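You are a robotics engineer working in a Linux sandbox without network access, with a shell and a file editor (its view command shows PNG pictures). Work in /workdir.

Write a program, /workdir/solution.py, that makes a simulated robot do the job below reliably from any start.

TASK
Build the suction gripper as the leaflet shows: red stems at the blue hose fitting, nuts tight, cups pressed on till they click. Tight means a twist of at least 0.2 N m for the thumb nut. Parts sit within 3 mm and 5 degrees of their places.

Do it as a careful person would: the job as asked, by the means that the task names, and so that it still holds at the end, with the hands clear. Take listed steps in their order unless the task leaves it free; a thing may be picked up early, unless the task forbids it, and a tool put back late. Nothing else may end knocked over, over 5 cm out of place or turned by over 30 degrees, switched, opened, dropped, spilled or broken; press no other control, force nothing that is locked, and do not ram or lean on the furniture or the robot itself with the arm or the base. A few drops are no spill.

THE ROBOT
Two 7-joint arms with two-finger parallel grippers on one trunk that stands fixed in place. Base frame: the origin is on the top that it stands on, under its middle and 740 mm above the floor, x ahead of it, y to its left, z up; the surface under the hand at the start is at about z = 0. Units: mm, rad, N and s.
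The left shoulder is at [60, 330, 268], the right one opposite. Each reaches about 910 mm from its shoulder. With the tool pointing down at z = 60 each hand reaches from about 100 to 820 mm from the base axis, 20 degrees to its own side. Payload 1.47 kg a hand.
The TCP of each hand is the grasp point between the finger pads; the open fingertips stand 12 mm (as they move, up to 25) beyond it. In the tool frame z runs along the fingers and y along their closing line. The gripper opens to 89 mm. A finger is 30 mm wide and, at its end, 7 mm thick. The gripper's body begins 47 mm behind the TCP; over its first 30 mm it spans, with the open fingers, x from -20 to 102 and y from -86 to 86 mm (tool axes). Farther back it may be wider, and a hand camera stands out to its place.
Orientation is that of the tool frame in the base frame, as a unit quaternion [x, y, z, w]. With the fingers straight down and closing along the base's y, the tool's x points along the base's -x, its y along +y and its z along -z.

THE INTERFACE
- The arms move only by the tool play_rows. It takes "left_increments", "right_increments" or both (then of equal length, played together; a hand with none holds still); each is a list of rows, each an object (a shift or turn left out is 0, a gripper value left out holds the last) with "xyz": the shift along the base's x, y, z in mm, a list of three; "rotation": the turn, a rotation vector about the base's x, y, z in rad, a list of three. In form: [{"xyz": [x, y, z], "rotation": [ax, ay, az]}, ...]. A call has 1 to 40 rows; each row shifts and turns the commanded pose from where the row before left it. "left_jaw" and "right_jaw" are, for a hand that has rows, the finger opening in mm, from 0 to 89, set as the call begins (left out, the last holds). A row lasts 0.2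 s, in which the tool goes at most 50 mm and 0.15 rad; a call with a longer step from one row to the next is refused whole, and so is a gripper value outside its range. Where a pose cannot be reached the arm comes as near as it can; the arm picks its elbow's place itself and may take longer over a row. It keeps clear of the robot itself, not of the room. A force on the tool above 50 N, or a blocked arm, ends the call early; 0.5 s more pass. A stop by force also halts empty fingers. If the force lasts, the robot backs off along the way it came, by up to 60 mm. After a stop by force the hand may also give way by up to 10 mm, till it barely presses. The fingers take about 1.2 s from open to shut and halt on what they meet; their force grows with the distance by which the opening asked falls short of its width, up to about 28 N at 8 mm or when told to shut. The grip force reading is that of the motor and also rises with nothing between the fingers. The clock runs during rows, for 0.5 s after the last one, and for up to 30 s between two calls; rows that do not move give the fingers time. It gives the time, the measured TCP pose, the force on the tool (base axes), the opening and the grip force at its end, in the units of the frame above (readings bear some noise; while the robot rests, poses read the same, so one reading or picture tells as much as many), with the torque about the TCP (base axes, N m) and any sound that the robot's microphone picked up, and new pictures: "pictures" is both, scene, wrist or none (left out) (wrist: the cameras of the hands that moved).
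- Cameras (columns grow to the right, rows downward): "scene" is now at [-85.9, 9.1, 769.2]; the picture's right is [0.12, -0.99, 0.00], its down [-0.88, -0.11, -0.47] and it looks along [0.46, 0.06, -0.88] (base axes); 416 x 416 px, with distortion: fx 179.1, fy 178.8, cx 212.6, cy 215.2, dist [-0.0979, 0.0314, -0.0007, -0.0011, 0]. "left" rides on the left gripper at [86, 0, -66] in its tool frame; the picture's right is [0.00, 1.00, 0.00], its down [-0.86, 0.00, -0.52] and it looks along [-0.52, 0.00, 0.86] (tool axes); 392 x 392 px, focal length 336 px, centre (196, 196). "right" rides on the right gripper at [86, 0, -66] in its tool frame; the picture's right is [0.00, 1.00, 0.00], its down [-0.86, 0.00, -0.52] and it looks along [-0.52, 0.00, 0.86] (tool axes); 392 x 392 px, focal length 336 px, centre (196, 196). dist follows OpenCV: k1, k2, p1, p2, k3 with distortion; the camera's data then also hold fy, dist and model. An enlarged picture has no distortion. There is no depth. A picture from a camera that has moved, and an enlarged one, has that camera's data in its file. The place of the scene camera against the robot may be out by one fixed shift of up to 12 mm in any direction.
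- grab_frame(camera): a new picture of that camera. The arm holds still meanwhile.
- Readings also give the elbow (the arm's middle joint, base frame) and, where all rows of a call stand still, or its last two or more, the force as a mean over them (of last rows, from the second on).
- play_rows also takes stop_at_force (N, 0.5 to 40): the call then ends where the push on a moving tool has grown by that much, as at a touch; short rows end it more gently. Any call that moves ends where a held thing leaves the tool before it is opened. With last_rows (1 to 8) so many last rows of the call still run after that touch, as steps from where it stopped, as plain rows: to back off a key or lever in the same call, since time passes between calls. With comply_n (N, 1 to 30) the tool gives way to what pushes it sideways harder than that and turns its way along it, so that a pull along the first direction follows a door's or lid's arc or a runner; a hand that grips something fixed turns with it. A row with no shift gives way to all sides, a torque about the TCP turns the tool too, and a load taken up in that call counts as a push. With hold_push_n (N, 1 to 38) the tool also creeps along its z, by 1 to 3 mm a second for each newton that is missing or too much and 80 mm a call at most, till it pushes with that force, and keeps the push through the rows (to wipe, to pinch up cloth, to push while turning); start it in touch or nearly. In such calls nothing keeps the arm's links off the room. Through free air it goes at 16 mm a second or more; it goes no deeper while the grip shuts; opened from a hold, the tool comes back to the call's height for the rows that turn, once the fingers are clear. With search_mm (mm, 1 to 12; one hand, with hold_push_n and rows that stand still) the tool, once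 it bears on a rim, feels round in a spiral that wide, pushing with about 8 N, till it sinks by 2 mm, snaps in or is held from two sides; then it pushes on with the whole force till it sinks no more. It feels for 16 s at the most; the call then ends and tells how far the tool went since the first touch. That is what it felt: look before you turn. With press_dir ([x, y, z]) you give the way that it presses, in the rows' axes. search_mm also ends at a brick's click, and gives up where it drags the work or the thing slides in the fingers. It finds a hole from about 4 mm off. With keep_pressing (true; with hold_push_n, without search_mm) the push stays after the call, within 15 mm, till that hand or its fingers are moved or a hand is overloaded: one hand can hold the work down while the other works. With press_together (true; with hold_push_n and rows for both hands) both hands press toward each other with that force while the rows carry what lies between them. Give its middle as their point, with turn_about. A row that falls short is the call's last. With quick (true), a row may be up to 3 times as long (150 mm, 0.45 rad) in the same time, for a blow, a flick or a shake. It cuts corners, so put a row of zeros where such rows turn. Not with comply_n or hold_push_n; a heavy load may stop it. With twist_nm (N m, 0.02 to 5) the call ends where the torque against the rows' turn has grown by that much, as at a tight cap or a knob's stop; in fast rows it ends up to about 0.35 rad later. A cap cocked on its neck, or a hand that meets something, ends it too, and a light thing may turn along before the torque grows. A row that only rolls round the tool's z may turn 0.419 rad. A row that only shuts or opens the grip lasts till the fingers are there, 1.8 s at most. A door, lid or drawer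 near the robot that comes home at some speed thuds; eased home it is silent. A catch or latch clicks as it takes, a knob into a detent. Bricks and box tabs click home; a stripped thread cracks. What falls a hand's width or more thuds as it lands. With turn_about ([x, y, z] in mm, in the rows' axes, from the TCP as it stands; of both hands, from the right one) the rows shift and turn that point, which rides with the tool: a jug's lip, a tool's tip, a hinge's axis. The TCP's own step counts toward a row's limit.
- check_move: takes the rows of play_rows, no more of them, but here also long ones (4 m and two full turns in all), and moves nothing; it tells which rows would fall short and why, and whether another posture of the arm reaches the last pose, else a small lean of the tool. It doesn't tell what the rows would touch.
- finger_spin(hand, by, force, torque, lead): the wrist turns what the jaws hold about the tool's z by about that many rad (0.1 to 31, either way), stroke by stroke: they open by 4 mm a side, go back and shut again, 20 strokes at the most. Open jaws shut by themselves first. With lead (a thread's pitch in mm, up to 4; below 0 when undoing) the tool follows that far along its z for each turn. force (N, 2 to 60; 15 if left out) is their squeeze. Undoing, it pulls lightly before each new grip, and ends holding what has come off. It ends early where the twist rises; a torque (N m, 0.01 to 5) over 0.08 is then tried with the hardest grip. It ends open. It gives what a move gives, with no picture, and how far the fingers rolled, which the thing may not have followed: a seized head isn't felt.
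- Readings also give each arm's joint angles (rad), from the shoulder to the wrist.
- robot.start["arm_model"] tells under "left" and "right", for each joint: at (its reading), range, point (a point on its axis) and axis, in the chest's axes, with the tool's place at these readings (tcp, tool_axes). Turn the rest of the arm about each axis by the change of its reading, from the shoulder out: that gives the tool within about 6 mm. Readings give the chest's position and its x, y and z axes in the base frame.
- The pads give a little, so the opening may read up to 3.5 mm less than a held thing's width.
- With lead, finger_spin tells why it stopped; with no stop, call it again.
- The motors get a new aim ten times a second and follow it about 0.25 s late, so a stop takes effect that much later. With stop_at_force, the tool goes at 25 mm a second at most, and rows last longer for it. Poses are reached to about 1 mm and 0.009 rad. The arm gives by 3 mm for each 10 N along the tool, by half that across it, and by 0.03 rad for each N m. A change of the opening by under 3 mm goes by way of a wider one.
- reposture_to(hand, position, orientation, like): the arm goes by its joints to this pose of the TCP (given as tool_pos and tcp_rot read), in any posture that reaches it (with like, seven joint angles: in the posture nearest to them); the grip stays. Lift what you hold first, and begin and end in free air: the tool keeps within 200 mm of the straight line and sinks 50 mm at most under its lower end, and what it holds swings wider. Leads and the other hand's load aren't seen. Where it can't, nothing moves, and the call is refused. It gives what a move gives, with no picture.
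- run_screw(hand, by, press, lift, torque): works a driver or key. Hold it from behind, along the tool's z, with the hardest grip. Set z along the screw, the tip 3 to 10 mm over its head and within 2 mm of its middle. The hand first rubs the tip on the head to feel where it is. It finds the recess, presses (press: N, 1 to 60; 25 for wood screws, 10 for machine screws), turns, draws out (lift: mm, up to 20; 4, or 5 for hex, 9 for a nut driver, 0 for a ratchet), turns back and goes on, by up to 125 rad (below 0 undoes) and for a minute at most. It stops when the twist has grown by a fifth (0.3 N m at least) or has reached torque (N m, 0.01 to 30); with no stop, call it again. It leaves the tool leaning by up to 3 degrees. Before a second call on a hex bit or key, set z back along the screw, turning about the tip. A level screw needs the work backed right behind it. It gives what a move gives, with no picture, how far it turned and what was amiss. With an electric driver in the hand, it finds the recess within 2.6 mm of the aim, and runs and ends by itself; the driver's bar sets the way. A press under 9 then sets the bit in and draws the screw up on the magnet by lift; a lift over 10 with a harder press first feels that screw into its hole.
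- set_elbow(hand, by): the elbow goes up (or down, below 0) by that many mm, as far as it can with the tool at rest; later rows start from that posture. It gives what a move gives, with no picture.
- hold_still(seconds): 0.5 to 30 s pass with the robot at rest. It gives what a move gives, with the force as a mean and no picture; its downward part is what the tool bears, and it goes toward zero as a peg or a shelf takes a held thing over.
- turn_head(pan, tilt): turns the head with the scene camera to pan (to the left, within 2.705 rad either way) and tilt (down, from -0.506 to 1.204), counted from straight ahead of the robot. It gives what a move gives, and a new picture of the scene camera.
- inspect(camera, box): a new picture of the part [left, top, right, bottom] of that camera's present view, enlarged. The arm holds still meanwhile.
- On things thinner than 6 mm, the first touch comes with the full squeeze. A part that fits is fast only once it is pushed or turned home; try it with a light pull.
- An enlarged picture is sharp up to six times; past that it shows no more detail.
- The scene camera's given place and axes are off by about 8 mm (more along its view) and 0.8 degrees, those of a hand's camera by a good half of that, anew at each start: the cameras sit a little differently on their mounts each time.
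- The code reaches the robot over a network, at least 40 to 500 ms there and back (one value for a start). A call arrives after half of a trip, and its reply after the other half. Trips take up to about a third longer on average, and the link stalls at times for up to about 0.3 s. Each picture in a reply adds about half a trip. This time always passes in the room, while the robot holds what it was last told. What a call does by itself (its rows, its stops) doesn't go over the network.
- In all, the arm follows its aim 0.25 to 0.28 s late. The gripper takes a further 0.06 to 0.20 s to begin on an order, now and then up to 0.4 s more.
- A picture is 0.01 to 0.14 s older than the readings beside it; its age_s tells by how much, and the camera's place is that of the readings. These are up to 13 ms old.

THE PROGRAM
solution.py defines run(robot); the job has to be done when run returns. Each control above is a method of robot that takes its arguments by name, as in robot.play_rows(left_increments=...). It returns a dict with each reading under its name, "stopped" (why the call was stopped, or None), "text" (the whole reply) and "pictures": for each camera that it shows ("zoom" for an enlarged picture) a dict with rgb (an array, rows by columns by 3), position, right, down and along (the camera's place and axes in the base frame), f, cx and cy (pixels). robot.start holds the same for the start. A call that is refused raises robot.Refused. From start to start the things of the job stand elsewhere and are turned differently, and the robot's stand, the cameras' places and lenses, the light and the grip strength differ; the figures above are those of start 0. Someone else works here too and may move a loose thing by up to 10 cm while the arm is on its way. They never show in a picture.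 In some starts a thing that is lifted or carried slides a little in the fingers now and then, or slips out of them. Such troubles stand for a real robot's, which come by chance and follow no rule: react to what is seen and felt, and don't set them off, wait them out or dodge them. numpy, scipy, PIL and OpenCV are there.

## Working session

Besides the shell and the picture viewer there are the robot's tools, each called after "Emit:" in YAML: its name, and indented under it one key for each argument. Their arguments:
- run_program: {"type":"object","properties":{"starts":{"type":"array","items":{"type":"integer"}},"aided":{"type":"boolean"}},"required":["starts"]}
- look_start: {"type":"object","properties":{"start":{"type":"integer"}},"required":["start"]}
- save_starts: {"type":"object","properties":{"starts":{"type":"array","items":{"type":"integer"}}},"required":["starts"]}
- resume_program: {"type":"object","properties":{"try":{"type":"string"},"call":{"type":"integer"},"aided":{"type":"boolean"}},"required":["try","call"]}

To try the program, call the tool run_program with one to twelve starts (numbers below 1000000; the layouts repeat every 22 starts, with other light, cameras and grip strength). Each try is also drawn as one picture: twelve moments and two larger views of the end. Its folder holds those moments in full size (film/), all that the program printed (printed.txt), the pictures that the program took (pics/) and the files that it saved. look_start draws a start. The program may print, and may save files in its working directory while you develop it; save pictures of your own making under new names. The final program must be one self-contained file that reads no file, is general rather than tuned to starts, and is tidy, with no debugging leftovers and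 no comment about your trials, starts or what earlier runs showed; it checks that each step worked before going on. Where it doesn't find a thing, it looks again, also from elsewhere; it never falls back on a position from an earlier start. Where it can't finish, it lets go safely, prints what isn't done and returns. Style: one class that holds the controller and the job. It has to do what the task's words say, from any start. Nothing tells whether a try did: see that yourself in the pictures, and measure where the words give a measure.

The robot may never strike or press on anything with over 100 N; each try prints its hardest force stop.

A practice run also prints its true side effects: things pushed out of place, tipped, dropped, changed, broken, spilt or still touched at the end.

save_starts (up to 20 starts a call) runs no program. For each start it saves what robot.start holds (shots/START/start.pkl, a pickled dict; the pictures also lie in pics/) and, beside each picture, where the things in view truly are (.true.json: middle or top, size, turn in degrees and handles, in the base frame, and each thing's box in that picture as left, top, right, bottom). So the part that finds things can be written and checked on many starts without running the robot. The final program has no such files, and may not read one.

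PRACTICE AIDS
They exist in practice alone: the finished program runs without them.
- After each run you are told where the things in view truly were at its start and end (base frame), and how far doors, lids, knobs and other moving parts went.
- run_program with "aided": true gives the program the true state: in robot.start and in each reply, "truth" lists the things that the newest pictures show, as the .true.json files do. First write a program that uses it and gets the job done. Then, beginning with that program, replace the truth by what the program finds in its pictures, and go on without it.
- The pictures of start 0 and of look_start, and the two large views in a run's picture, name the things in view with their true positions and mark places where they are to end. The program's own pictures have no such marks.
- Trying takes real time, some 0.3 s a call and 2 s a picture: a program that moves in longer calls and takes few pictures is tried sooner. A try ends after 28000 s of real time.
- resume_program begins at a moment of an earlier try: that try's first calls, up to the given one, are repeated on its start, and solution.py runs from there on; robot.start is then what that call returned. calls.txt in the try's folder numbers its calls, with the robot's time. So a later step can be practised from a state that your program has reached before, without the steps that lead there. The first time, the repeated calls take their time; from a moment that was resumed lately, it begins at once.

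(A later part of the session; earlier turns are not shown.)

```bash
cd /workdir && cat src/a_head.py src/g_core.py
```

```text
"""Builds the suction gripper of the leaflet: filters, stems, clamp bars, thumb nuts, cups.

Lengths are in mm, angles in rad, forces in N; places are in the robot's base frame.
"""
import heapq
from collections import Counter
from contextlib import suppress
from functools import lru_cache
from itertools import islice, product
from types import SimpleNamespace as Record

import cv2
import numpy as np
from scipy import ndimage
from scipy.optimize import least_squares
from scipy.spatial import cKDTree
from scipy.spatial.distance import cdist
from scipy.spatial.transform import Rotation

UP = np.array([0.0, 0.0, 1.0])

# ---------------------------------------------------------------------------- the robot
SHOULDER = {"left": np.array([60.0, 330.0, 268.0]), "right": np.array([60.0, -330.0, 268.0])}
OTHER = {"left": "right", "right": "left"}
UPPER_ARM, FOREARM, ARM_BASE = 297.7, 351.2, 72.0
TIME_ALLOWED = 6000.0
TOOL_DOWN = np.diag([-1.0, 1.0, -1.0])
CAMERA_AT = np.array([86.0, 0.0, -66.0])
CAMERA_AXES = np.array([[0.0, 1.0, 0.0], [-0.8559, 0.0, -0.5172], [-0.5172, 0.0, 0.8559]]).T
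CAMERA_F, CAMERA_PX = 336.4, 392
PAST_THE_LOAD = (0.28, -0.22, 0.934)  # a line of sight, in the camera's axes, that a held part leaves free

# ---------------------------------------------------------------------------- the kit
# The manifold's x runs towards the hose fitting. Heights on the manifold count from the top of its plate.
PLATE_Z, PLATE_HALF = 48.0, (110.0, 50.0)
PORT_X, STUD_X, ROW_Y, PORT_RIM, PORT_DEPTH = 36.0, 94.0, 30.0, 7.35, 7.0
SPACER, STUD, BARB = 14.0, 36.0, 9.0
THREAD, LEAD, TIGHT, TWIST_STEP, FREE_FALL = 6.0, 1.0, 0.2, 0.1, 2.0
STEP_ENDS = (3, 7, 9, 13, 17)
CORNERS = ((1, 1), (1, -1), (-1, 1), (-1, -1))
LEAFLET_HALF, LEAFLET_DEPTH, LEAFLET_Z = 210.0, 96.5, 265.0
SLAB_Z, CHAMFER, BEVEL = 10.0, 1.5, 0.3


def turned_kind(count, hue, tilts, grip, profile):
    """hue: see colour_of, None for grey. tilts: how it can rest on the bench, in degrees from upright.

    grip: the heights between which the pads hold it. profile: (height, radius) from the foot up.
    """
    radius = max(r for z, r in profile if z >= grip[0])
    return Record(count=count, hue=hue, tilts=np.radians(tilts), grip=grip, width=2 * radius,
                  profile=profile, half=None)


def slab_kind(count, half, holes):
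    """A flat grey piece with holes (x, radius) along its middle."""
    return Record(count=count, hue=None, tilts=np.zeros(1), grip=(1.5, SLAB_Z), width=2 * half[1],
                  profile=((0, half[1]), (SLAB_Z, half[1])), half=half, holes=holes)


def stem_profile(height):
    return ((0, 12), (14, 12), (14.01, 6.5), (height - 10.5, 6.5), (height - 9, 5), (height - 8.99, 3.6),
            (height - 5, 3.6), (height - 4.8, 4), (height - 3.5, 4), (height, 2.8))


KINDS = {
    "filter": turned_kind(4, 1.0, (0, 90), (9, 18), ((0, 5), (1, 5.95), (17, 5.95), (18, 5))),
    "red stem": turned_kind(2, 0.5, (0, 98), (18, 44), stem_profile(67)),
    "grey stem": turned_kind(2, None, (0, 104), (18, 38), stem_profile(49)),
    "bar": slab_kind(2, (108.0, 13.0), ((PORT_X, 7.0), (-PORT_X, 7.0), (STUD_X, 3.5), (-STUD_X, 3.5))),
    "nut": turned_kind(4, 1.22, (0, 90, 180), (6, 18),
                       ((0, 7.5), (6, 7.5), (6.01, 12.4), (7, 12.9), (17, 12.9), (18, 12.3))),
    "cup": turned_kind(4, -1.97, (0, 59.2, 86.7, 180), (11, 26),
                       ((0, 9), (8.5, 9), (8.51, 11), (11.7, 16), (12.3, 16), (15.1, 11.5), (18, 16), (18.6, 16),
                        (21.8, 11.5), (25.4, 16.8), (26, 16.8))),
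    "board": slab_kind(0, (110.0, 60.0), ()),
}
KIT = [kind for kind in KINDS if KINDS[kind].count]


class Builder:
    def __init__(self, robot):
        self.robot = robot
        self.readings = dict(robot.start)
        self.aim = {hand: self.measured(hand) for hand in SHOULDER}
        self.mount = {hand: (CAMERA_AT, CAMERA_AXES) for hand in SHOULDER}
        self.pairs = {hand: [] for hand in SHOULDER}
        self.held = {hand: None for hand in SHOULDER}
        self.scene_shift = np.zeros(3)
        self.manifold = self.leaflet = self.fixed = self.board = None
        self.taken_from = {hand: None for hand in SHOULDER}
        self.loose, self.fitted, self.cluttered, self.failed_grips = [], {}, [], []
        self.seats, self.sounds, self.balks = [], "", Counter()
        self.strays, self.knocks, self.slack_nuts = [], 0, 0
        self.deadline = self.readings["t"] + TIME_ALLOWED

    # ------------------------------------------------------------------------ readings and rows
    def call(self, control, **arguments):
        if self.readings["t"] > self.deadline:
            self.deadline = self.readings["t"] + 200
            raise RuntimeError("the job takes too long")
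        reply = getattr(self.robot, control)(**arguments)
        self.readings.update(reply)
        self.sounds += str(reply.get("heard", ""))
        return reply

    def measured(self, hand):
        return (np.array(self.readings[hand + "_tool_pos"], float),
                Rotation.from_quat(self.readings[hand + "_tcp_rot"]).as_matrix())

    def width(self, hand):
        return self.readings[hand + "_grip_width"]

    def pose(self, hand):
        """The aim as a tool pose, its yaw counted on from the last joint's reading."""
        at, axes = self.aim[hand]
        yaw = heading(axes[:, 1]) - np.pi / 2
        pose = np.r_[at, yaw, np.arctan2(-axes[:, 2] @ level(yaw), -axes[2, 2])]
        joint = self.readings[hand + "_joint angles"][6] * (1 if hand == "left" else -1)
        nominal = heading(at - SHOULDER[hand]) - np.pi + joint
        pose[3] = nominal + wrap(yaw - nominal)
        return pose

    def play(self, hand, steps, jaw=None, **options):
        """Plays (shift, turn) steps as the rows of one call. Returns why it stopped early, or None.

        Raises InterruptedError if the held part has slipped out of the fingers.
        """
        at, axes = self.aim[hand]
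        rows, owed_shift, owed_spin = [], np.zeros(3), np.zeros(3)
        for shift, spin in steps:
            owed_shift, owed_spin = owed_shift + shift, owed_spin + spin
            shift, spin = np.round(owed_shift, 1), np.round(owed_spin, 3)
            at, axes, owed_shift, owed_spin = at + shift, turn(spin) @ axes, owed_shift - shift, owed_spin - spin
            rows.append({"xyz": shift.tolist(), "rotation": spin.tolist()})
        if jaw is not None:
            options[hand + "_jaw"] = float(np.clip(jaw, 0, 89))
        stopped = self.call("play_rows", **{hand + "_increments": rows}, **options)["stopped"]
        now, now_axes = self.measured(hand)
        pushing = "hold_push_n" in options
        astray = np.linalg.norm(now - at) > 12 or np.linalg.norm(rotvec(now_axes @ axes.T)) > 0.08
        if astray and not (stopped or pushing):
            stopped = "fell short"
        self.aim[hand] = (now, now_axes) if stopped or pushing else (at, axes)
        held = self.held[hand]
        if held is not None and self.width(hand) < KINDS[held.kind].width - 5:
            self.held[hand] = None
            self.strays.append(carried(held, now, now_axes))
            raise InterruptedError(f"a {held.kind} slipped out")
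        return stopped

    def steps_to(self, hand, poses):
        frames = [self.aim[hand]] + [(pose[:3], axes_of(pose)) for pose in poses]
        return [(b[0] - a[0], rotvec(b[1] @ a[1].T)) for a, b in zip(frames, frames[1:])]

    def follow(self, hand, poses, jaw=None, **options):
        for first in range(0, len(poses), 40):
            stopped = self.play(hand, self.steps_to(hand, poses[first:first + 40]), jaw, **options)
            if stopped:
                return stopped
        return None

    def shift(self, hand, by, step, jaw=None, spin=np.zeros(3), **options):
        """Moves straight on from the present aim, `step` mm a row."""
        count = int(np.clip(np.ceil(max(np.linalg.norm(by) / step, np.linalg.norm(spin) / 0.1)), 1, 40))
        return self.play(hand, [(np.asarray(by) / count, spin / count)] * count, jaw, **options)

    def close_in(self, hand, goal, point, way, distances, **options):
        """Brings a point of the tool frame to its place at `goal` from the side `way`, righting errors as it comes."""
        axes = axes_of(goal)
        for distance in distances:
            at, now = self.measured(hand)
            spin = 0.7 * rotvec(axes @ now.T)
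            by = goal[:3] + distance * way + axes @ point - (at + turn(spin) @ now @ point)
            stopped = self.shift(hand, by, max(np.linalg.norm(by) / 3, 1.5), spin=spin, **options)
            if stopped:
                return stopped
        return None

    def set_jaw(self, hand, jaw):
        self.shift(hand, np.zeros(3), 1, jaw)

    def glide(self, hand, goal, step=30.0, jaw=None, **options):
        start = self.pose(hand)
        goal = np.r_[goal[:3], start[3] + wrap(goal[3] - start[3]), goal[4]]
        return self.follow(hand, eased(start, goal, step), jaw, **options)

    def roll(self, hand, by, jaw, step=0.41, **options):
        """Sets the fingers, and then rolls the hand about its own axis; `by` counts anticlockwise from above."""
        count, axis = int(abs(by) / step) + 2, -self.aim[hand][1][:, 2]
        shares = np.r_[0, 0.5, np.ones(count - 2), 0.5] / (count - 1)
        return self.play(hand, [(np.zeros(3), share * by * axis) for share in shares], jaw, **options)

    def trust_readings(self, hand, share):
        """Draws the remembered aim towards the measured pose, so that the two don't drift apart."""
        (at, axes), (now, now_axes) = self.aim[hand], self.measured(hand)
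        self.aim[hand] = (at + share * (now - at), turn(share * rotvec(now_axes @ axes.T)) @ axes)

    # ------------------------------------------------------------------------ getting about
    def obstacles(self, but=()):
        parts = [*self.loose, *self.fitted.values(), *filter(None, [self.board])]
        return np.vstack([self.fixed] + [part_points(part) for part in parts if not is_among(part, but)])

    def arm(self, hand):
        return limbs(hand, self.pose(hand), np.array(self.readings[hand + "_elbow"]))

    def elbow_room(self, hand, poses):
        """What the arm has to spare in these poses, from the other arm and from the wall."""
        arms, wall = np.array([limbs(hand, pose) for pose in poses]), wall_behind(self.leaflet, self.manifold)
        before_wall = (np.r_[wall[:2], 0] - arms[:, :12]) @ level(wall[2])
        return min(cdist(arms.reshape(-1, 3), self.arm(OTHER[hand])).min() - 180, before_wall.min() - 80)

    def boxes(self, hand, jaw=None):
        width = self.width(hand)
        boxes = hand_boxes(*sorted((width, width if jaw is None else jaw)))
        if self.held[hand] is not None:
            points = part_points(self.held[hand])
            points[:, 1] = np.abs(points[:, 1])
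            boxes = np.vstack([boxes, [[points.min(0) * [1, 0, 1], points.max(0)]]])
        return boxes

    def route(self, hand, goal, jaw=None):
        """Rows up, across and down to the goal, as low as is safe, that keep the last joint within its range."""
        start, shoulder = self.pose(hand), SHOULDER[hand]
        bearing = [heading(pose[:3] - shoulder) for pose in (start, goal)]
        goal = goal.copy()
        goal[3] += 2 * np.pi * np.round((bearing[1] - np.pi + wrist_roll(hand, goal) - goal[3]) / (2 * np.pi))
        radius = [np.linalg.norm((pose[:3] - shoulder)[:2]) for pose in (start, goal)]
        boxes, points = self.boxes(hand, jaw), self.obstacles()
        spare = min(0.0, self.elbow_room(hand, [start]) - 15)
        if self.elbow_room(hand, [goal]) < spare:
            return None
        wound_up = abs(start[3] - bearing[0] + np.pi) > 3.0
        bearable = 1.3 if wound_up else max(0.95, strain(hand, start), strain(hand, goal)) + 0.05
        least = min(12.0, *[gaps(boxes, pose, points).min() - 1 for pose in (start, goal)])
        step = 45.0 if self.held[hand] is None else 32.0
        near = np.linalg.norm(goal[:2] - start[:2]) < 40
        floor = 0 if near else 85 - min(lowest(boxes, pose) - pose[2] for pose in (start, goal))
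        best = None
        for height in (0, 150, 185, 225, 270, 330, 400):
            for bend in (0.0, 1.0):
                ends = [np.r_[p[:2], max(p[2], floor, height, min(start[2], goal[2])), p[3:]] for p in (start, goal)]
                length = np.hypot(radius[1] - radius[0], max(radius) * (bearing[1] - bearing[0]))
                spin = np.linalg.norm(ends[1][3:] - ends[0][3:])
                span = 1.03 * max(np.hypot(length, ends[1][2] - ends[0][2]) / step, spin / 0.14)
                across = []
                for t, *_ in eased(np.zeros(5), np.eye(5)[0], 1 / max(span, 0.1)):
                    pose = ends[0] + t * (ends[1] - ends[0])
                    arc = shoulder + np.interp(t, (0, 1), radius) * level(np.interp(t, (0, 1), bearing))
                    pose[:2] += bend * (arc[:2] - pose[:2])
                    across.append(pose)
                path = [p for a, b in ((start, ends[0]), (ends[1], goal)) for p in
                        (across if a is ends[1] else []) + (eased(a, b, step) if abs(a[2] - b[2]) > 1 else [])]
                if max(strain(hand, pose) for pose in path) > bearable or self.elbow_room(hand, path) < spare:
                    continue
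                room = min(gaps(boxes, pose, points).min() for pose in path)
                if room >= least:
                    return path
                if room > 2 and (best is None or room > best[0]):
                    best = (room, path)

    def can_follow(self, hand, path):
        path = path[::-1][::1 + len(path) // 30][::-1]
        rows = [{"xyz": shift.tolist(), "rotation": spin.tolist()} for shift, spin in self.steps_to(hand, path)]
        return hand + " hand would fall short" not in self.robot.check_move(**{hand + "_increments": rows})

    def raise_elbow(self, hand):
        """Brings the elbow back over the line from shoulder to wrist, away from the walls and the mast."""
        out = unit((wrist_place(hand, self.pose(hand)) - SHOULDER[hand]) * [1, 1, 0])
        if abs(np.cross(out, self.readings[hand + "_elbow"] - SHOULDER[hand])[2]) > 45:
            self.call("set_elbow", hand=hand, by=300)

    def travel(self, hand, goal, jaw=None, onward=()):
        """Goes to the goal if it can, and if it could go on from there to the poses `onward`."""
        path = self.route(hand, goal, jaw)
        if not path or not self.can_follow(hand, [*path, *onward]):
            return False
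        bearings = np.unwrap([heading(wrist_place(hand, pose) - SHOULDER[hand]) for pose in path])
        swept = np.cumsum(np.abs(np.diff(bearings, prepend=bearings[0])))
        legs = np.floor(swept / (swept[-1] + 1e-6) * np.ceil(swept[-1] / 0.9))
        for leg in np.unique(legs):
            stopped = self.follow(hand, [pose for pose, k in zip(path, legs) if k == leg], jaw)
            if stopped and "force" in stopped:
                self.knocks += 1
                if self.knocks > 2:
                    raise RuntimeError("an arm keeps meeting something")
            self.raise_elbow(hand)
            if stopped:
                return False
        self.trust_readings(hand, 0.5)
        return True

    def reach(self, hand, goal, jaw=None, onward=()):
        self.make_room(OTHER[hand], goal)
        return self.travel(hand, goal, jaw, onward)

    def make_room(self, hand, goal=None):
        """Parks this hand away from the manifold, and from the other arm on its way to `goal`."""
        other, start = OTHER[hand], self.pose(hand)
        way = () if goal is None else np.linspace(self.pose(other), goal, 4)[1:]
        over_work = on_floor_plan(self.manifold, 0, 0, np.array([150, 300, 450]))
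        busy = np.vstack([over_work, *(limbs(other, pose) for pose in way)])

        def crowding(pose):
            return np.linalg.norm(np.maximum(320 - cdist(limbs(hand, pose), busy).min(1), 0))

        now, roll = crowding(start), np.clip(wrist_roll(hand, start), -2.0, 2.0)
        if now < 70:
            return
        spots = [np.r_[(SHOULDER[hand] + r * level(a))[:2], z, a - np.pi + roll, 0.0]
                 for r, z in ((300, 320), (400, 320), (500, 350)) for a in np.arange(-1.8, 1.81, 0.15)]
        spots = sorted((spot for spot in spots if crowding(spot) < now - 65 and self.elbow_room(hand, [spot]) > 0),
                       key=lambda spot: crowding(spot) + 0.15 * np.linalg.norm(spot[:3] - start[:3]))
        boxes, points = self.boxes(hand), self.obstacles()
        for spot in islice((spot for spot in spots if gaps(boxes, spot, points).min() > 35), 20):
            if self.travel(hand, spot):
                return

    def stand_clear(self):
        for hand in SHOULDER:
            self.make_room(hand)

    # ------------------------------------------------------------------------ cameras
    def stated_tool(self, picture):
        view = make_view(picture)
        axes = view.axes @ CAMERA_AXES.T
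        return view.at - axes @ CAMERA_AT, axes

    def hand_view(self, hand, picture):
        """The picture with its camera's true place: the stated one, tied to the readings and the measured mount."""
        at, axes = self.stated_tool(picture)
        pairs = self.pairs[hand]
        if pairs:
            tilt = turn(np.mean([rotvec(read[1] @ stated[1].T) for read, stated in pairs], 0))
            frames = np.vstack([np.c_[np.eye(3), read[1]] for read, _ in pairs])
            shifts = np.concatenate([read[0] - tilt @ stated[0] for read, stated in pairs])
            shift = np.linalg.solve(frames.T @ frames + np.diag([0, 0, 0, 0.1, 0.1, 0.1]), frames.T @ shifts)
            at, axes = tilt @ at + shift[:3] + axes @ shift[3:], tilt @ axes
        view = make_view(picture, at + axes @ self.mount[hand][0], axes @ self.mount[hand][1])
        view.tool, view.width, view.bench = (at, axes), self.width(hand), (self.manifold, self.leaflet)
        return view

    def picture(self, camera, eye=None, place=None, radius=None):
        """A new picture; with a place, enlarged to that radius round it as seen from `eye`."""
        if place is None:
            return self.call("grab_frame", camera=camera)["pictures"][camera]
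        size = eye.rgb.shape[0]
        half = int(np.clip(eye.f * radius / np.linalg.norm(place - eye.at), size / 12, size / 2))
        u, v = np.clip(np.round(project(eye, place)), half, size - half).astype(int).tolist()
        return self.call("inspect", camera=camera, box=[u - half, v - half, u + half, v + half])["pictures"]["zoom"]

    def eye(self, hand, tool=None):
        at, axes = tool or self.measured(hand)
        return Record(at=at + axes @ self.mount[hand][0], axes=axes @ self.mount[hand][1], f=CAMERA_F,
                      centre=np.full(2, CAMERA_PX / 2 - 0.5), rgb=np.empty((CAMERA_PX, CAMERA_PX, 0)))

    def look(self, hand, place=None, radius=None):
        return self.hand_view(hand, self.picture(hand, self.eye(hand), place, radius))

    def look_from_head(self, place=None, radius=None):
        view = make_view(self.picture("scene", self.head, place, radius))
        view.at = view.at + self.scene_shift
        return view

    # ------------------------------------------------------------------------ finding the work
    def find_bench(self):
        pan, tilt = self.readings["head pan, tilt"]
        picture = self.robot.start["pictures"]["scene"]
        for turned in (0.0, 0.3, -0.3, None):
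            self.head = make_view(picture)
            self.manifold = find_manifold(self.head, np.array([330.0, 0.0]), 340)
            self.leaflet = None if self.manifold is None else find_leaflet(self.head, self.manifold)
            if self.leaflet is not None:
                self.fixed = fixed_points(self.manifold, self.leaflet)
                return
            if turned is None:
                raise RuntimeError("the manifold and its leaflet were not found")
            for hand, side in (("left", 1), ("right", -1)):
                self.glide(hand, self.pose(hand) + [-20, side * 40, 30, 0, 0])
            picture = self.call("turn_head", pan=pan + turned, tilt=tilt)["pictures"]["scene"]

    def calibrate(self, hand):
        """Measures where the camera sits on the hand, and the manifold's pose, from views of the four ports."""
        manifold, shots = self.manifold, []
        way = -1 if wrist_roll(hand, self.pose(hand)) > 0 else 1
        plan = [(0, 0, 215, -2.0), (-60, 0, 165, -2.0), (60, 0, 165, -1.4), (0, 0, 100, -0.5), (-40, -40, 190, 0.6),
                (40, 0, 120, 1.6), (0, 0, 200, 1.0), (-50, 0, 140, 0.0), (50, 0, 140, -1.0)]
        for x, y, height, roll in plan:
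            at = on_floor_plan(manifold, x, y, PLATE_Z + height)
            pose = np.r_[at, heading(at - SHOULDER[hand]) - np.pi + way * roll, 0.0]
            if strain(hand, pose) > 0.9 or not self.reach(hand, pose, 89):
                continue
            self.call("hold_still", seconds=0.5)
            picture = self.picture(hand, self.eye(hand), np.r_[manifold[:2], PLATE_Z], 85 if shots else 115)
            self.pairs[hand].append((self.measured(hand), self.stated_tool(picture)))
            seen, rims = sight_ports(self.hand_view(hand, picture), manifold)
            if len(rims) >= 2:
                shots.append((picture, rims))
                manifold = seen
            if len(shots) >= 6:
                break
        if len(shots) < 4:
            raise RuntimeError(f"the {hand} camera could not be measured on the manifold")
        sightings = [(*self.hand_view(hand, picture).tool, k, ray)
                     for picture, rims in shots for k, ray in rims.items()]
        self.mount[hand], manifold, error = solve_mount(sightings, manifold)
        if error > 0.6:
            raise RuntimeError(f"the views of the {hand} camera do not agree")
        self.manifold = manifold
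```

```bash
cd /workdir && cat src/h_track.py src/j_job.py src/z_run.py
```

```text
    def survey(self):
        """Ties the head's camera to the manifold, and looks over the bench with it."""
        self.stand_clear()
        view = self.look_from_head(np.r_[self.manifold[:2], PLATE_Z], 170)
        seen = find_ports(view, self.manifold)[1]
        if seen is not None:
            self.scene_shift = self.scene_shift + np.r_[self.manifold[:2] - seen[:2], 0]
        view = self.look_from_head(on_floor_plan(self.leaflet, 40, 0, 110), 280)
        self.leaflet = find_leaflet(view, self.manifold, self.leaflet)
        self.fixed = fixed_points(self.manifold, self.leaflet)
        view = self.look_from_head(on_floor_plan(self.manifold, 280, 0, 0), 300)
        self.board = find_board(view, self.manifold, self.leaflet)
        for view in self.head_views():
            self.note(view)

    def head_views(self):
        for x in (0, 350, -350):
            for y in (-130, 120):
                yield self.look_from_head(on_floor_plan(self.manifold, x, y, 0), 215)

    # ------------------------------------------------------------------------ keeping track of the loose parts
    def taken(self):
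        in_hand = [carried(part, *self.measured(hand)) for hand, part in self.held.items() if part]
        return [*self.fitted.values(), *in_hand]

    def is_loose(self, part):
        return is_among(part, self.loose)

    def forget(self, part):
        self.loose = [other for other in self.loose if other is not part]

    def in_sight(self, view, part, share=0.9):
        points = part_points(part)
        shown = in_picture(view, project(view, points), 3) & ~masked(view, points)
        shown &= ~out_of_sight(view.at, points + UP, self.manifold, self.leaflet)
        return shown.mean() > share

    def note(self, view, thorough=False):
        """Brings the list of loose parts up to date with a picture."""
        close = hasattr(view, "tool")
        error = 4.0 if close else 8.0
        odd = [part for part in self.loose if close and (part.at[2] > PLATE_Z or tilt_of(part) > 0.3)
               and fit_part(part, [view], (3, 3, 1, 0.05, 0.05, 0.1)).score > 0.55]
        toppled = thorough or any(part.kind == "grey stem" and tilt_of(part) > 0.3 for part in self.loose)
        seen = detect(view, KIT, self.manifold, self.leaflet, self.taken() + odd, toppled)
        for part in [part for part in self.loose if not is_among(part, odd)]:
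            alike = [other for other in seen if other.kind == part.kind and separation(other, part) < 22]
            again = min(alike, key=lambda other: separation(other, part), default=None)
            seen = [other for other in seen if other is not again]
            if again is not None and again.score > (0.3 if KINDS[part.kind].hue is not None else 0.5):
                moved = np.linalg.norm(again.at - part.at) > 3 * error
                if again.score > 0.62 and (moved or error <= part.error) and self.in_sight(view, again, 0.7):
                    vars(part).update(vars(again), error=error)
            elif close and self.in_sight(view, part) and (KINDS[part.kind].hue is None or filling(part, view) < 0.2):
                covers = [other for other in self.loose + self.taken() if other is not part and other.kind != "bar"]
                if part.kind == "bar" or not any(crosses(view.at, part.at, other) for other in covers):
                    self.forget(part)
        for part in seen:
            if part.score > {"grey stem": 0.68, "bar": 0.62}.get(part.kind, 0.55) - 0.13 * thorough:
                part.error = error
                self.loose.append(part)
        if close and self.board is not None and self.in_sight(view, self.board, 0.3):
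            board = fit_part(self.board, [view], (4, 4, 0.02, 0.002, 0.002, 0.03), reaches=(8, 5, 3, 2))
            self.board = board if board.score > 0.4 else self.board

    def go_and_look(self, hand, place, distance, yaw=None, unlike=None, radius=None):
        """A view of the place, taken near this yaw and from another side than the view `unlike`, or else None."""
        yaw, now = self.pose(hand)[3] if yaw is None else yaw, self.pose(hand)[3]
        jaw = 89 if self.held[hand] is None else None
        sight = CAMERA_AXES @ ([0, 0, 1] if self.held[hand] is None else PAST_THE_LOAD)
        boxes, points, options = self.boxes(hand, jaw), self.obstacles(), []
        for far in (1.0, 1.25, 1.55):
            for pitch in (0.0, -0.3, 0.3, -0.55):
                for aside in YAWS - np.pi:
                    axes = tool_axes(yaw + aside, pitch)
                    along = axes @ sight
                    eye = place - distance * far * along
                    pose = np.r_[eye - axes @ CAMERA_AT, yaw + aside, pitch]
                    if strain(hand, pose) < 0.92 and (unlike is None or along @ unit(place - unlike.at) < 0.91):
                        swing = abs(wrist_roll(hand, pose) - wrist_roll(hand, np.r_[pose[:3], now, 0]))
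                        cost = 0.6 * abs(aside) + 0.15 * swing + 2 * abs(pitch) + 3 * far + 2 * strain(hand, pose) ** 2
                        options.append((cost, pose, eye))
        failed = []
        for _, pose, eye in sorted(options, key=lambda option: option[0]):
            ring = place + [[0, 0, 6], [7, 0, 0], [-7, 0, 0], [0, 7, 0], [0, -7, 0]]
            if place[2] < PLATE_Z and out_of_sight(eye, ring, self.manifold, self.leaflet).sum() > 1:
                continue
            if len(failed) < 8 and all(np.linalg.norm(eye - other) > 60 for other in failed):
                if lowest(boxes, pose) > 72 and gaps(boxes, pose, points).min() > 12:
                    if self.reach(hand, pose, jaw):
                        return self.look(hand, place if radius else None, radius)
                    failed.append(eye)
        return None

    def nearest_hand(self, place):
        return min(SHOULDER, key=lambda hand: abs(np.linalg.norm((place - SHOULDER[hand])[:2]) - 330))

    def views_of(self, place, distance, count):
        """Close views of a place, each from another side."""
        first, view = self.nearest_hand(place), None
        for k in range(count):
            for hand in (first, OTHER[first]):
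                new = self.go_and_look(hand, place, distance, self.pose(hand)[3] + 2.1 * (k > 0), view)
                if new is not None:
                    view = new
                    yield view
                    break

    def views_in_search(self, kind, near):
        """(view, whether to look hard): round `near`, from the head, and then all over the bench with the hands."""
        for again in (False, True):
            thorough = again or near is not None
            for place in [near] * (near is not None) + [np.r_[self.manifold[:2], PLATE_Z]] * again:
                yield from ((view, True) for view in self.views_of(place, 300, 3))
            self.stand_clear()
            yield from ((view, thorough) for view in self.head_views())
            side = 1 if kind in ("filter", "cup") else -1
            rows = ((-200, 0, 170), (-280, -100, 90))[again]
            places = [on_floor_plan(self.manifold, side * x, y, 0)
                      for k, x in enumerate((230, 460, 0, -230, -460, 660, -660)) for y in rows[::(1, -1)[k % 2]]]
            for place in places:
                yield from ((view, thorough) for view in self.views_of(place, 330, 1))

    def count(self, kind):
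        return sum(part.kind == kind for part in self.loose)

    def search(self, kind, near, most=None):
        """Looks for one more part of this kind, in `most` pictures. Returns whether it found one."""
        known = self.count(kind)
        for view, thorough in islice(self.views_in_search(kind, near), most):
            self.note(view, thorough)
            if self.count(kind) > known:
                return True
        return False

    def track_down(self, stray):
        """Looks where a part that fell has come to rest: on the seat below it, or round there."""
        for seat in (self.seats[number] for number in self.open_seats()):
            if seat.kind == stray.kind and np.linalg.norm((seat.at - stray.at)[:2]) < 25:
                views = list(self.views_of(seat.at + UP * seat.entry / 2, 260 if seat.kind == "bar" else 180, 2))
                fits = [fit_part(make_part(seat.kind, seat.at + UP * rise, seat.axes), views, (2, 2, 3, 0.1, 0.1, 0.05))
                        for rise in np.arange(0, seat.entry + 3, 3.0) if views]
                if fits and max(fit.score for fit in fits) > 0.55:
                    self.loose.append(max(fits, key=lambda fit: fit.score))
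                    return
        self.search(stray.kind, np.r_[stray.at[:2], 20], 9)

    def examine(self, part, hand, yaw=None):
        """Measures a part and its neighbours from two sides. Returns whether it is there."""
        distance, views = 290 if part.kind == "bar" else 185, []
        yaws = [None, None] if yaw is None else [yaw + 0.9 * np.sign(wrap(self.pose(hand)[3] - yaw)), yaw]
        for yaw in yaws:
            unlike = views[0] if views else None
            view = (self.go_and_look(hand, part.at, distance, yaw, unlike)
                    or self.go_and_look(OTHER[hand], part.at, distance, None, unlike))
            if view is None:
                self.forget(part)
            else:
                self.note(view)
            if not self.is_loose(part):
                return False
            views.append(view)
        for other in self.loose:
            near = min(separation(other, part), separation(part, other)) < 85
            if other is part or near and all(self.in_sight(view, other, 0.7) for view in views):
                found = locate(other, views)
                if found.score > (0.55 if KINDS[other.kind].hue is None else 0.45):
                    vars(other).update(vars(found))
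                elif other is part:
                    self.forget(part)
        for other in sorted(self.loose, key=lambda other: (other is not part, other.error)):
            for twin in self.loose if self.is_loose(other) else ():
                if twin is not other and twin.kind == other.kind and separation(twin, other) < radius_of(other.kind):
                    self.forget(twin)
        return self.is_loose(part)

    # ------------------------------------------------------------------------ putting the parts in
    def seat_pose(self, hand, held, seat, yaws=None, but=()):
        """The best tool pose that has the held part in its seat, as (cost, pose); the pose is None if there is none."""
        width, points = KINDS[held.kind].width, self.obstacles(but)
        pitch, best = righting_pitch(held), (np.inf, None)
        if yaws is None:
            yaws = heading(seat.axes[:, 0]) + (np.array([0, np.pi]) if seat.kind == "bar" else YAWS)
        for yaw in yaws:
            pose = np.r_[seat.at - tool_axes(yaw, pitch) @ held.at, yaw, pitch]
            effort = max(strain(hand, pose), strain(hand, pose + [0, 0, seat.entry + 15, 0, 0]))
            roll = wrist_roll(hand, pose)
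            swing = abs(roll - wrist_roll(hand, self.pose(hand)))
            cost = 2 * effort ** 2 + 12 * max(0, effort - 0.9) + 0.1 * swing + abs(roll) * (seat.kind == "nut")
            if effort < 1.12 + 0.08 * (len(yaws) == 1) and cost < best[0]:
                release = pose + [0, 0, FREE_FALL * (seat.kind == "filter"), 0, 0]
                room = room_at(hand_boxes(width, width + 9), release, points, UP)
                if room > -1 - (len(yaws) == 1):
                    best = min(best, (cost + 3 / (2 + min(room, 10)), pose), key=lambda option: option[0])
        return best

    def above_seat(self, hand, seat):
        return carried(self.held[hand], *self.measured(hand)).at[2] - seat.at[2]

    def bring(self, hand, seat):
        """Carries the held part to just above where it enters. Returns whether it got there."""
        yaws = list(heading(seat.axes[:, 0]) + (np.array([0, np.pi]) if seat.kind == "bar" else YAWS))
        there = False
        for _ in range(5):
            pose = self.seat_pose(hand, self.held[hand], seat, yaws)[1]
            there = pose is not None and self.reach(hand, pose + [0, 0, seat.entry + 14, 0, 0], onward=[pose])
            if there or pose is None:
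                break
            yaws = [yaw for yaw in yaws if abs(wrap(yaw - pose[3])) > 0.4]
        self.check_held(hand)
        if not there:
            self.balks[hand] += 1
            return False
        held = self.held[hand]
        along = held.axes[:, 0] @ tool_axes(0, pose[4]).T
        final = self.seat_pose(hand, held, seat, [pose[3] - np.arctan(along[1] / along[0]) * (seat.kind == "bar")])[1]
        if final is None or abs(final[4] - pose[4]) > 0.3:
            return False
        foot = held.at - UP @ axes_of(final) * height_of(held.kind) / 2
        return not self.close_in(hand, final, foot, UP, seat.entry + np.array([8, 4, 1.5]), stop_at_force=5)

    def centre(self, hand, seat):
        """Nudges the held part until its foot is over the seat, a bar also in line with it."""
        for _ in range(5):
            part = carried(self.held[hand], *self.measured(hand))
            foot = part.at - part.axes[:, 2] / part.axes[2, 2] * height_of(part.kind) / 2
            by = (seat.at - foot) * [1, 1, 0]
            skew = np.arctan(np.tan(heading(seat.axes[:, 0]) - heading(part.axes[:, 0]))) * (seat.kind == "bar")
            if np.linalg.norm(by) + 0.6 * STUD_X * abs(skew) < 0.55:
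                return
            self.shift(hand, 0.7 * by, 1.5, spin=0.7 * skew * UP)

    def lower(self, hand, seat, rest):
        """Lowers the held part to `rest` above its seat, giving way where it rubs. Returns whether it got there."""
        for force in (4, 6, 6, 8, 8):
            before = self.above_seat(hand, seat)
            self.shift(hand, -UP * (before - rest + 2), 1.5, stop_at_force=force)
            now = self.above_seat(hand, seat)
            if now < rest + 1.2 or now > before - 1:
                break
        return now < rest + 1.2

    def press(self, hand, force, **options):
        self.play(hand, [(np.zeros(3), np.zeros(3))] * 4, hold_push_n=force, press_dir=(-UP).tolist(), **options)

    def put_in(self, hand, seat, feel):
        """Brings the held part home, a nut to the start of its thread; with `feel`, it may feel round for the hole."""
        rest, self.sounds = THREAD * (seat.kind == "nut"), ""

        def is_home():
            return -3 < self.above_seat(hand, seat) - rest < 1.5 + FREE_FALL * (seat.kind == "filter")

        self.centre(hand, seat)
        if seat.kind == "bar" and self.lower(hand, seat, STUD - SPACER + 4):
            self.centre(hand, seat)
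        if self.lower(hand, seat, rest):
            self.press(hand, 6)
        elif feel:
            self.press(hand, 8, search_mm=3)
        if seat.kind == "cup" and "snap" not in self.sounds and self.above_seat(hand, seat) < BARB - 2:
            self.press(hand, 18)
        if not is_home():
            self.check_held(hand)
        return is_home() and (seat.kind != "cup" or "snap" in self.sounds)

    def roll_range(self, hand, pose):
        """The highest and the lowest yaw to which the hand can roll from this pose."""
        boxes, points, ends = self.boxes(hand)[2:], self.obstacles(), []
        for way in (0.2, -0.2):
            end = pose
            for step in (pose + [0, 0, 0, k * way, 0] for k in range(1, 26)):
                within = np.sign(way) * (wrist_roll(hand, pose) + step[3] - pose[3]) < 2.5
                if not within or gaps(boxes, step, points).min() < 4 or self.elbow_room(hand, [step]) < -25:
                    break
                end = step
            ends.append(end[3])
        return ends

    def twist_home(self, hand, by):
        """Turns a snug nut on in short steps, gripping hard. Returns whether it twice bore well over TIGHT."""
        idle, borne = self.readings[hand + "_moment"][2], 0
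        self.set_jaw(hand, 0)
        for _ in range(int(by / TWIST_STEP)):
            self.play(hand, [(np.zeros(3), -TWIST_STEP / 3 * UP)] * 3)
            borne += self.readings[hand + "_moment"][2] - idle > 1.3 * TIGHT
            if borne == 2:
                return self.width(hand) > KINDS["nut"].width - 5
        return False

    def tighten(self, hand, seat):
        """Starts the held nut on its thread, runs it down in strokes and twists it. Returns whether it is tight."""
        self.play(hand, [(np.zeros(3), -0.13 * UP)] * 12, hold_push_n=4, twist_nm=0.15,
                  turn_about=(self.measured(hand)[1] @ self.held[hand].at).tolist())
        width, self.held[hand], snug = KINDS["nut"].width, None, False
        self.set_jaw(hand, width + 10)
        middle = np.array([0, 0, fingertip(width) - 4])
        pose = np.r_[seat.at + UP * middle[2], self.pose(hand)[3], 0]
        self.close_in(hand, pose, middle, UP, (0,))
        first, last = self.roll_range(hand, pose)
        for _ in range(int(3 * np.pi * THREAD / LEAD / max(first - last, 1)) + 4):
            self.roll(hand, first - self.pose(hand)[3], width + 10)
            self.close_in(hand, np.r_[pose[:3], first, 0], middle, UP, (0,))
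            if snug and self.twist_home(hand, min(1.4, first - last)):
                return True
            snug = self.roll(hand, last - self.pose(hand)[3], width - 4, twist_nm=TIGHT / 2)
        return False

    def install(self, number):
        """One go at filling a seat. Returns whether the part was left in it."""
        seat = self.seats[number]
        hand = self.fetch(seat)
        for attempt in range(3):
            if not self.bring(hand, seat):
                break
            if self.put_in(hand, seat, feel=attempt > 0 or seat.kind != "bar"):
                fast = seat.kind != "nut" or self.tighten(hand, seat)
                self.let_go(hand, KINDS[seat.kind].width + 9, UP, max(45, seat.entry + 20))
                self.fitted[number] = seat
                if self.confirm(hand, number) and not fast:
                    self.slack_nuts += 1
                return number in self.fitted
            self.shift(hand, UP * max(5.0, seat.entry + 14 - self.above_seat(hand, seat)), 3)
        self.check_held(hand)
        self.set_down(hand)
        return False

    # ------------------------------------------------------------------------ checking the work
    def confirm(self, hand, number):
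        """Looks whether a part is in its seat, in doubt from other sides too; if it is not, the seat is open again."""
        seat = self.seats[number]
        distance, radius = (250, None) if seat.kind == "bar" else (170, 50)
        view = self.look(hand, seat.at if radius else None, radius)
        for yaw in (*(self.pose(hand)[3] + np.array([1.0, -1.0, 2.5])), None):
            if view is not None and sits_in(seat, view):
                return True
            if yaw is not None:
                view = self.go_and_look(hand, seat.at, distance, yaw, view, radius)
        del self.fitted[number]
        self.strays.append(seat)
        return False

    def review(self):
        """Confirms all the fitted parts that are not yet covered."""
        middle = np.r_[self.manifold[:2], PLATE_Z + 20]
        numbers = [number for number, seat in self.fitted.items() if seat.cover not in self.fitted]
        first = self.nearest_hand(middle)
        hand = next((hand for hand in (first, OTHER[first]) if numbers and self.go_and_look(hand, middle, 270)), first)
        for number in numbers:
            self.confirm(hand, number)

    # ------------------------------------------------------------------------ the job
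    def build(self):
        self.find_bench()
        for hand in sorted(SHOULDER, key=lambda hand: np.linalg.norm(self.pose(hand)[:2] - self.manifold[:2])):
            self.calibrate(hand)
        self.survey()
        self.seats = seats_on(self.manifold)
        self.fill_seats()

    def open_seats(self):
        return [number for number in range(len(self.seats)) if number not in self.fitted]

    def fill_seats(self):
        setbacks = 0
        while self.open_seats():
            number = self.open_seats()[0]
            try:
                done, trouble = self.install(number), f"a {self.seats[number].kind} did not go into its place"
            except InterruptedError as slip:
                done, trouble = False, slip
                self.lift_empty_hands()
            setbacks += not done
            if setbacks > 25:
                raise RuntimeError(trouble)
            if done:
                self.balks.clear()
            else:
                print(f"Trying again: {trouble}.")
            if not done or number in STEP_ENDS:
                self.review()
            while self.strays:
                self.track_down(self.strays.pop(0))

    def lift_empty_hands(self):
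        for hand in SHOULDER:
            if self.held[hand] is None and self.pose(hand)[2] < 150:
                self.let_go(hand, self.width(hand) + 9, UP, 70)

    def withdraw(self):
        """Sets down what is still held, and takes both hands clear of the work."""
        for hand in SHOULDER:
            if self.held[hand] is not None:
                with suppress(InterruptedError):
                    self.set_down(hand)
        self.lift_empty_hands()
        if self.fixed is not None:
            self.stand_clear()

    def run(self):
        for step in (self.build, self.withdraw):
            try:
                step()
            except Exception as trouble:
                print(f"Stopped: {trouble}.")
        missing = [self.seats[number].kind for number in self.open_seats()] if self.seats else ["all parts"]
        print("Not fitted: " + ", ".join(missing) + "." if missing else "All parts of the suction gripper are fitted.")
        if self.slack_nuts:
            print(f"Not shown to be tight: {self.slack_nuts} of the nuts.")


def run(robot):
    Builder(robot).run()
```

```bash
cd /workdir && sed -n 1,130p src/d_parts.py; ls runs/033_start889 runs/033_start889/* | head -40; cat runs/033_start889/printed.txt; tail -30 runs/033_start889/calls.txt | cut -c1-220
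```

```text
# ---------------------------------------------------------------------------- the parts' shapes
# A part is a record of its kind, the place of its middle and its axes (z runs from its foot to its top).
def make_part(kind, at, axes):
    return Record(kind=kind, at=np.array(at, float), axes=np.array(axes, float), score=0.0, error=1.0)


def is_among(part, parts):
    return any(other is part for other in parts)


def height_of(kind):
    return KINDS[kind].profile[-1][0]


def radius_of(kind):
    return max(r for _, r in KINDS[kind].profile)


def tilt_of(part):
    """The angle from upright; filters and bars are alike at both ends."""
    up = part.axes[2, 2]
    return np.arccos(np.clip(abs(up) if part.kind in ("filter", "bar") else up, -1, 1))


def carried(part, at, axes):
    """A part known in the frame (at, axes), in the base frame."""
    return make_part(part.kind, at + axes @ part.at, axes @ part.axes)


def relative(part, at, axes):
    return make_part(part.kind, (part.at - at) @ axes, axes.T @ part.axes)


def hang(kind, axes):
    """How far the part's lowest point is below its middle."""
    if KINDS[kind].half:
        return np.abs(axes[2]) @ [*KINDS[kind].half, SLAB_Z / 2]
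    z, r = np.array(KINDS[kind].profile, float).T
    return np.max(r * np.hypot(*axes[2, :2]) - (z - z[-1] / 2) * axes[2, 2])


@lru_cache(None)
def surface(kind):
    """Points on a part, about its middle."""
    if KINDS[kind].half:
        slab = block_points((0, 0, 0), *KINDS[kind].half, (-SLAB_Z / 2, 0, SLAB_Z / 2), 5)
        pegs = [tube_points((x, y, SLAB_Z / 2), (x, y, SLAB_Z / 2 + 7), 4, 4)
                for x in (-84, -28, 28, 84) for y in (-32, 32) if kind == "board"]
        return np.vstack([slab] + pegs)
    z, r = np.array(KINDS[kind].profile, float).T
    corners = [(a, b) for a, b, c, d in zip(z, r, np.r_[0, r[:-1]], np.r_[r[1:], 0]) if b >= max(c, d)]
    rings = corners + [(a, np.interp(a, z, r)) for a in np.arange(0, z[-1], 5)] + [(0, r[0] / 2), (z[-1], r[-1] / 2)]
    return np.array([b * level(t) + UP * (a - z[-1] / 2) for a, b in rings
                     for t in np.linspace(0, 2 * np.pi, max(8, int(1.6 * b)), endpoint=False)])


def part_points(part):
    return part.at + surface(part.kind) @ part.axes.T


def circle(radius, z, spacing):
    """Points of a level circle, their tangents and their outward directions."""
    angles = np.linspace(0, 2 * np.pi, max(10, int(2 * np.pi * radius / spacing)), endpoint=False)
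    out = np.c_[np.cos(angles), np.sin(angles), 0 * angles]
    return radius * out + UP * z, np.cross(UP, out), out


def slab_edges(kind, eye, spacing):
    half, lines = KINDS[kind].half, []
    for k in (0, 1):
        for side in (1, -1):
            out, along = side * np.eye(3)[k], np.eye(3)[1 - k]
            steps = np.arange(1 - half[1 - k], half[1 - k], spacing * (1, 3)[k])
            for z in (SLAB_Z / 2, -SLAB_Z / 2)[:1 + int(eye @ out > half[k] + 0.15 * eye[2])]:
                points = out * (half[k] - BEVEL * (z > 0)) + UP * z + np.outer(steps, along)
                lines.append((points, along + 0 * points, out + 0 * points))
    for x, r in KINDS[kind].holes:
        for depth in (0.0, CHAMFER):
            points, tangents, out = circle(r + CHAMFER - depth, SLAB_Z / 2 - depth, spacing * 1.5)
            lines.append((points + [x, 0, 0], tangents, out))
    return [np.vstack(column) for column in zip(*lines)]


def turned_edges(kind, eye, spacing, grey):
    """Outline of a turned part as seen from `eye`; with `grey`, also the edges within the outline."""
    z, r = np.array(KINDS[kind].profile, float).T
    z = z - z[-1] / 2
    normals = unit(np.vstack([[0, -1], np.c_[np.diff(z), -np.diff(r)], [0, 1]]))
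    lines = []
    for i in range(len(z)):
        before, after = normals[i], normals[i + 1]
        if before[0] * after[1] - before[1] * after[0] > 0:
            points, tangents, out = circle(r[i], z[i], spacing)
            lines.append((points, tangents, out * (before + after)[0] + UP * (before + after)[1]))
        if i + 1 < len(z) and z[i + 1] - z[i] > 1.2:
            cosine = (r[i] - after[1] * (eye[2] - z[i]) / after[0]) / max(np.hypot(*eye[:2]), 1e-6)
            for side in (1, -1) if abs(cosine) < 1 else ():
                out = level(heading(eye) + side * np.arccos(cosine))
                a, b = r[i] * out + UP * z[i], r[i + 1] * out + UP * z[i + 1]
                count = int(np.linalg.norm(np.cross(b - a, unit(eye))) / spacing) + 1
                points = a + np.outer((np.arange(count) + 0.5) / count, b - a)
                lines.append((points, unit(b - a) + 0 * points, out * after[0] + UP * after[1] + 0 * points))
    if KINDS[kind].hue is None:
        lines += [circle(1.5, z[-1], spacing / 2)]
    points, tangents, out = [np.vstack(column) for column in zip(*lines)]
    steps = np.geomspace(0.4, 2.2 * max(z[-1], r.max()), 22)
    q = points[:, None] + unit(eye - points)[:, None] * (steps if grey else np.r_[steps, -steps])[:, None]
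    hidden = (np.hypot(q[..., 0], q[..., 1]) < np.interp(q[..., 2], z, r) - 0.08) & (np.abs(q[..., 2]) < z[-1] - 0.05)
    shown = ~hidden.any(1)
    return points[shown], tangents[shown], out[shown]


def edges_of(part, view, spacing=1.5, grey=False):
    """Points on the part's visible edges, with the outward normals across the line of sight."""
    eye = (view.at - part.at) @ part.axes
    if KINDS[part.kind].half:
        points, tangents, out = slab_edges(part.kind, eye, spacing)
    else:
        points, tangents, out = turned_edges(part.kind, eye, spacing, grey or KINDS[part.kind].hue is None)
    normals = unit(np.cross(points - eye, tangents))
    normals *= np.where((normals * out).sum(1) < 0, -1, 1)[:, None]
    return part.at + points @ part.axes.T, normals @ part.axes.T


def behind_box(eye, points, low, high):
    d = points - eye
    d[np.abs(d) < 1e-9] = 1e-9
    a, b = (low - eye) / d, (high - eye) / d
runs/033_start889/calls.txt
runs/033_start889/film.png
runs/033_start889/printed.txt
runs/033_start889/solution.py

runs/033_start889:
calls.txt
film
film.png
pics
printed.txt
solution.py

runs/033_start889/film:
00_0s.png
01_48s.png
02_125s.png
03_196s.png
04_391s.png
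05_596s.png
06_816s.png
07_1011s.png
08_1392s.png
09_1724s.png
10_2276s.png
11_2446s.png

runs/033_start889/pics:
000_left.json
000_left.png
000_right.json
000_right.png
000_scene.json
000_scene.png
004_zoom.json
004_zoom.png
010_zoom.json
010_zoom.png
015_zoom.json
015_zoom.png
Trying again: a cup did not go into its place.
Stopped: no cup could be picked up.
Not fitted: cup.
1114 2281.5 s grab_frame
1115 2311.8 s check_move
1116 2312.7 s play_rows
1117 2312.8 s grab_frame
1118 2314.3 s check_move
1119 2316.8 s play_rows
1120 2317.0 s grab_frame
1121 2347.2 s check_move
1122 2348.1 s play_rows
1123 2348.3 s grab_frame
1124 2349.8 s check_move
1125 2352.3 s play_rows
1126 2352.5 s grab_frame
1127 2382.7 s check_move
1128 2383.6 s play_rows
1129 2383.8 s grab_frame
1130 2385.2 s check_move
1131 2387.6 s play_rows
1132 2387.8 s grab_frame
1133 2418.1 s check_move
1134 2418.9 s play_rows
1135 2419.1 s grab_frame
1136 2420.7 s check_move
1137 2423.2 s play_rows
1138 2423.3 s grab_frame
1139 2440.8 s play_rows
1140 2441.8 s play_rows
1141 2443.3 s play_rows
1142 2443.5 s check_move
1143 2445.6 s play_rows
```

```bash
cd /workdir && ls runs/033_start889/pics | tail -12; ls runs | grep start9; python - <<'E'
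import glob,cv2,numpy as np
f=sorted(glob.glob('runs/033_start889/pics/*.png'),key=lambda s:int(s.split('/')[-1].split('_')[0]))
print(len(f)); 
L=[cv2.imread(x) for x in f[-4:]]; print(f[-4:])
cv2.imwrite('v/m.png',np.hstack([cv2.resize(l,(392,392)) for l in L]))
E
```

```text
955_right.json
955_right.png
959_right.json
959_right.png
971_zoom.json
971_zoom.png
975_zoom.json
975_zoom.png
980_zoom.json
980_zoom.png
993_zoom.json
993_zoom.png
007_start9
015_start9
016_start9
228
['runs/033_start889/pics/1202_left.png', 'runs/033_start889/pics/1205_left.png', 'runs/033_start889/pics/1209_left.png', 'runs/033_start889/pics/1212_left.png']
```

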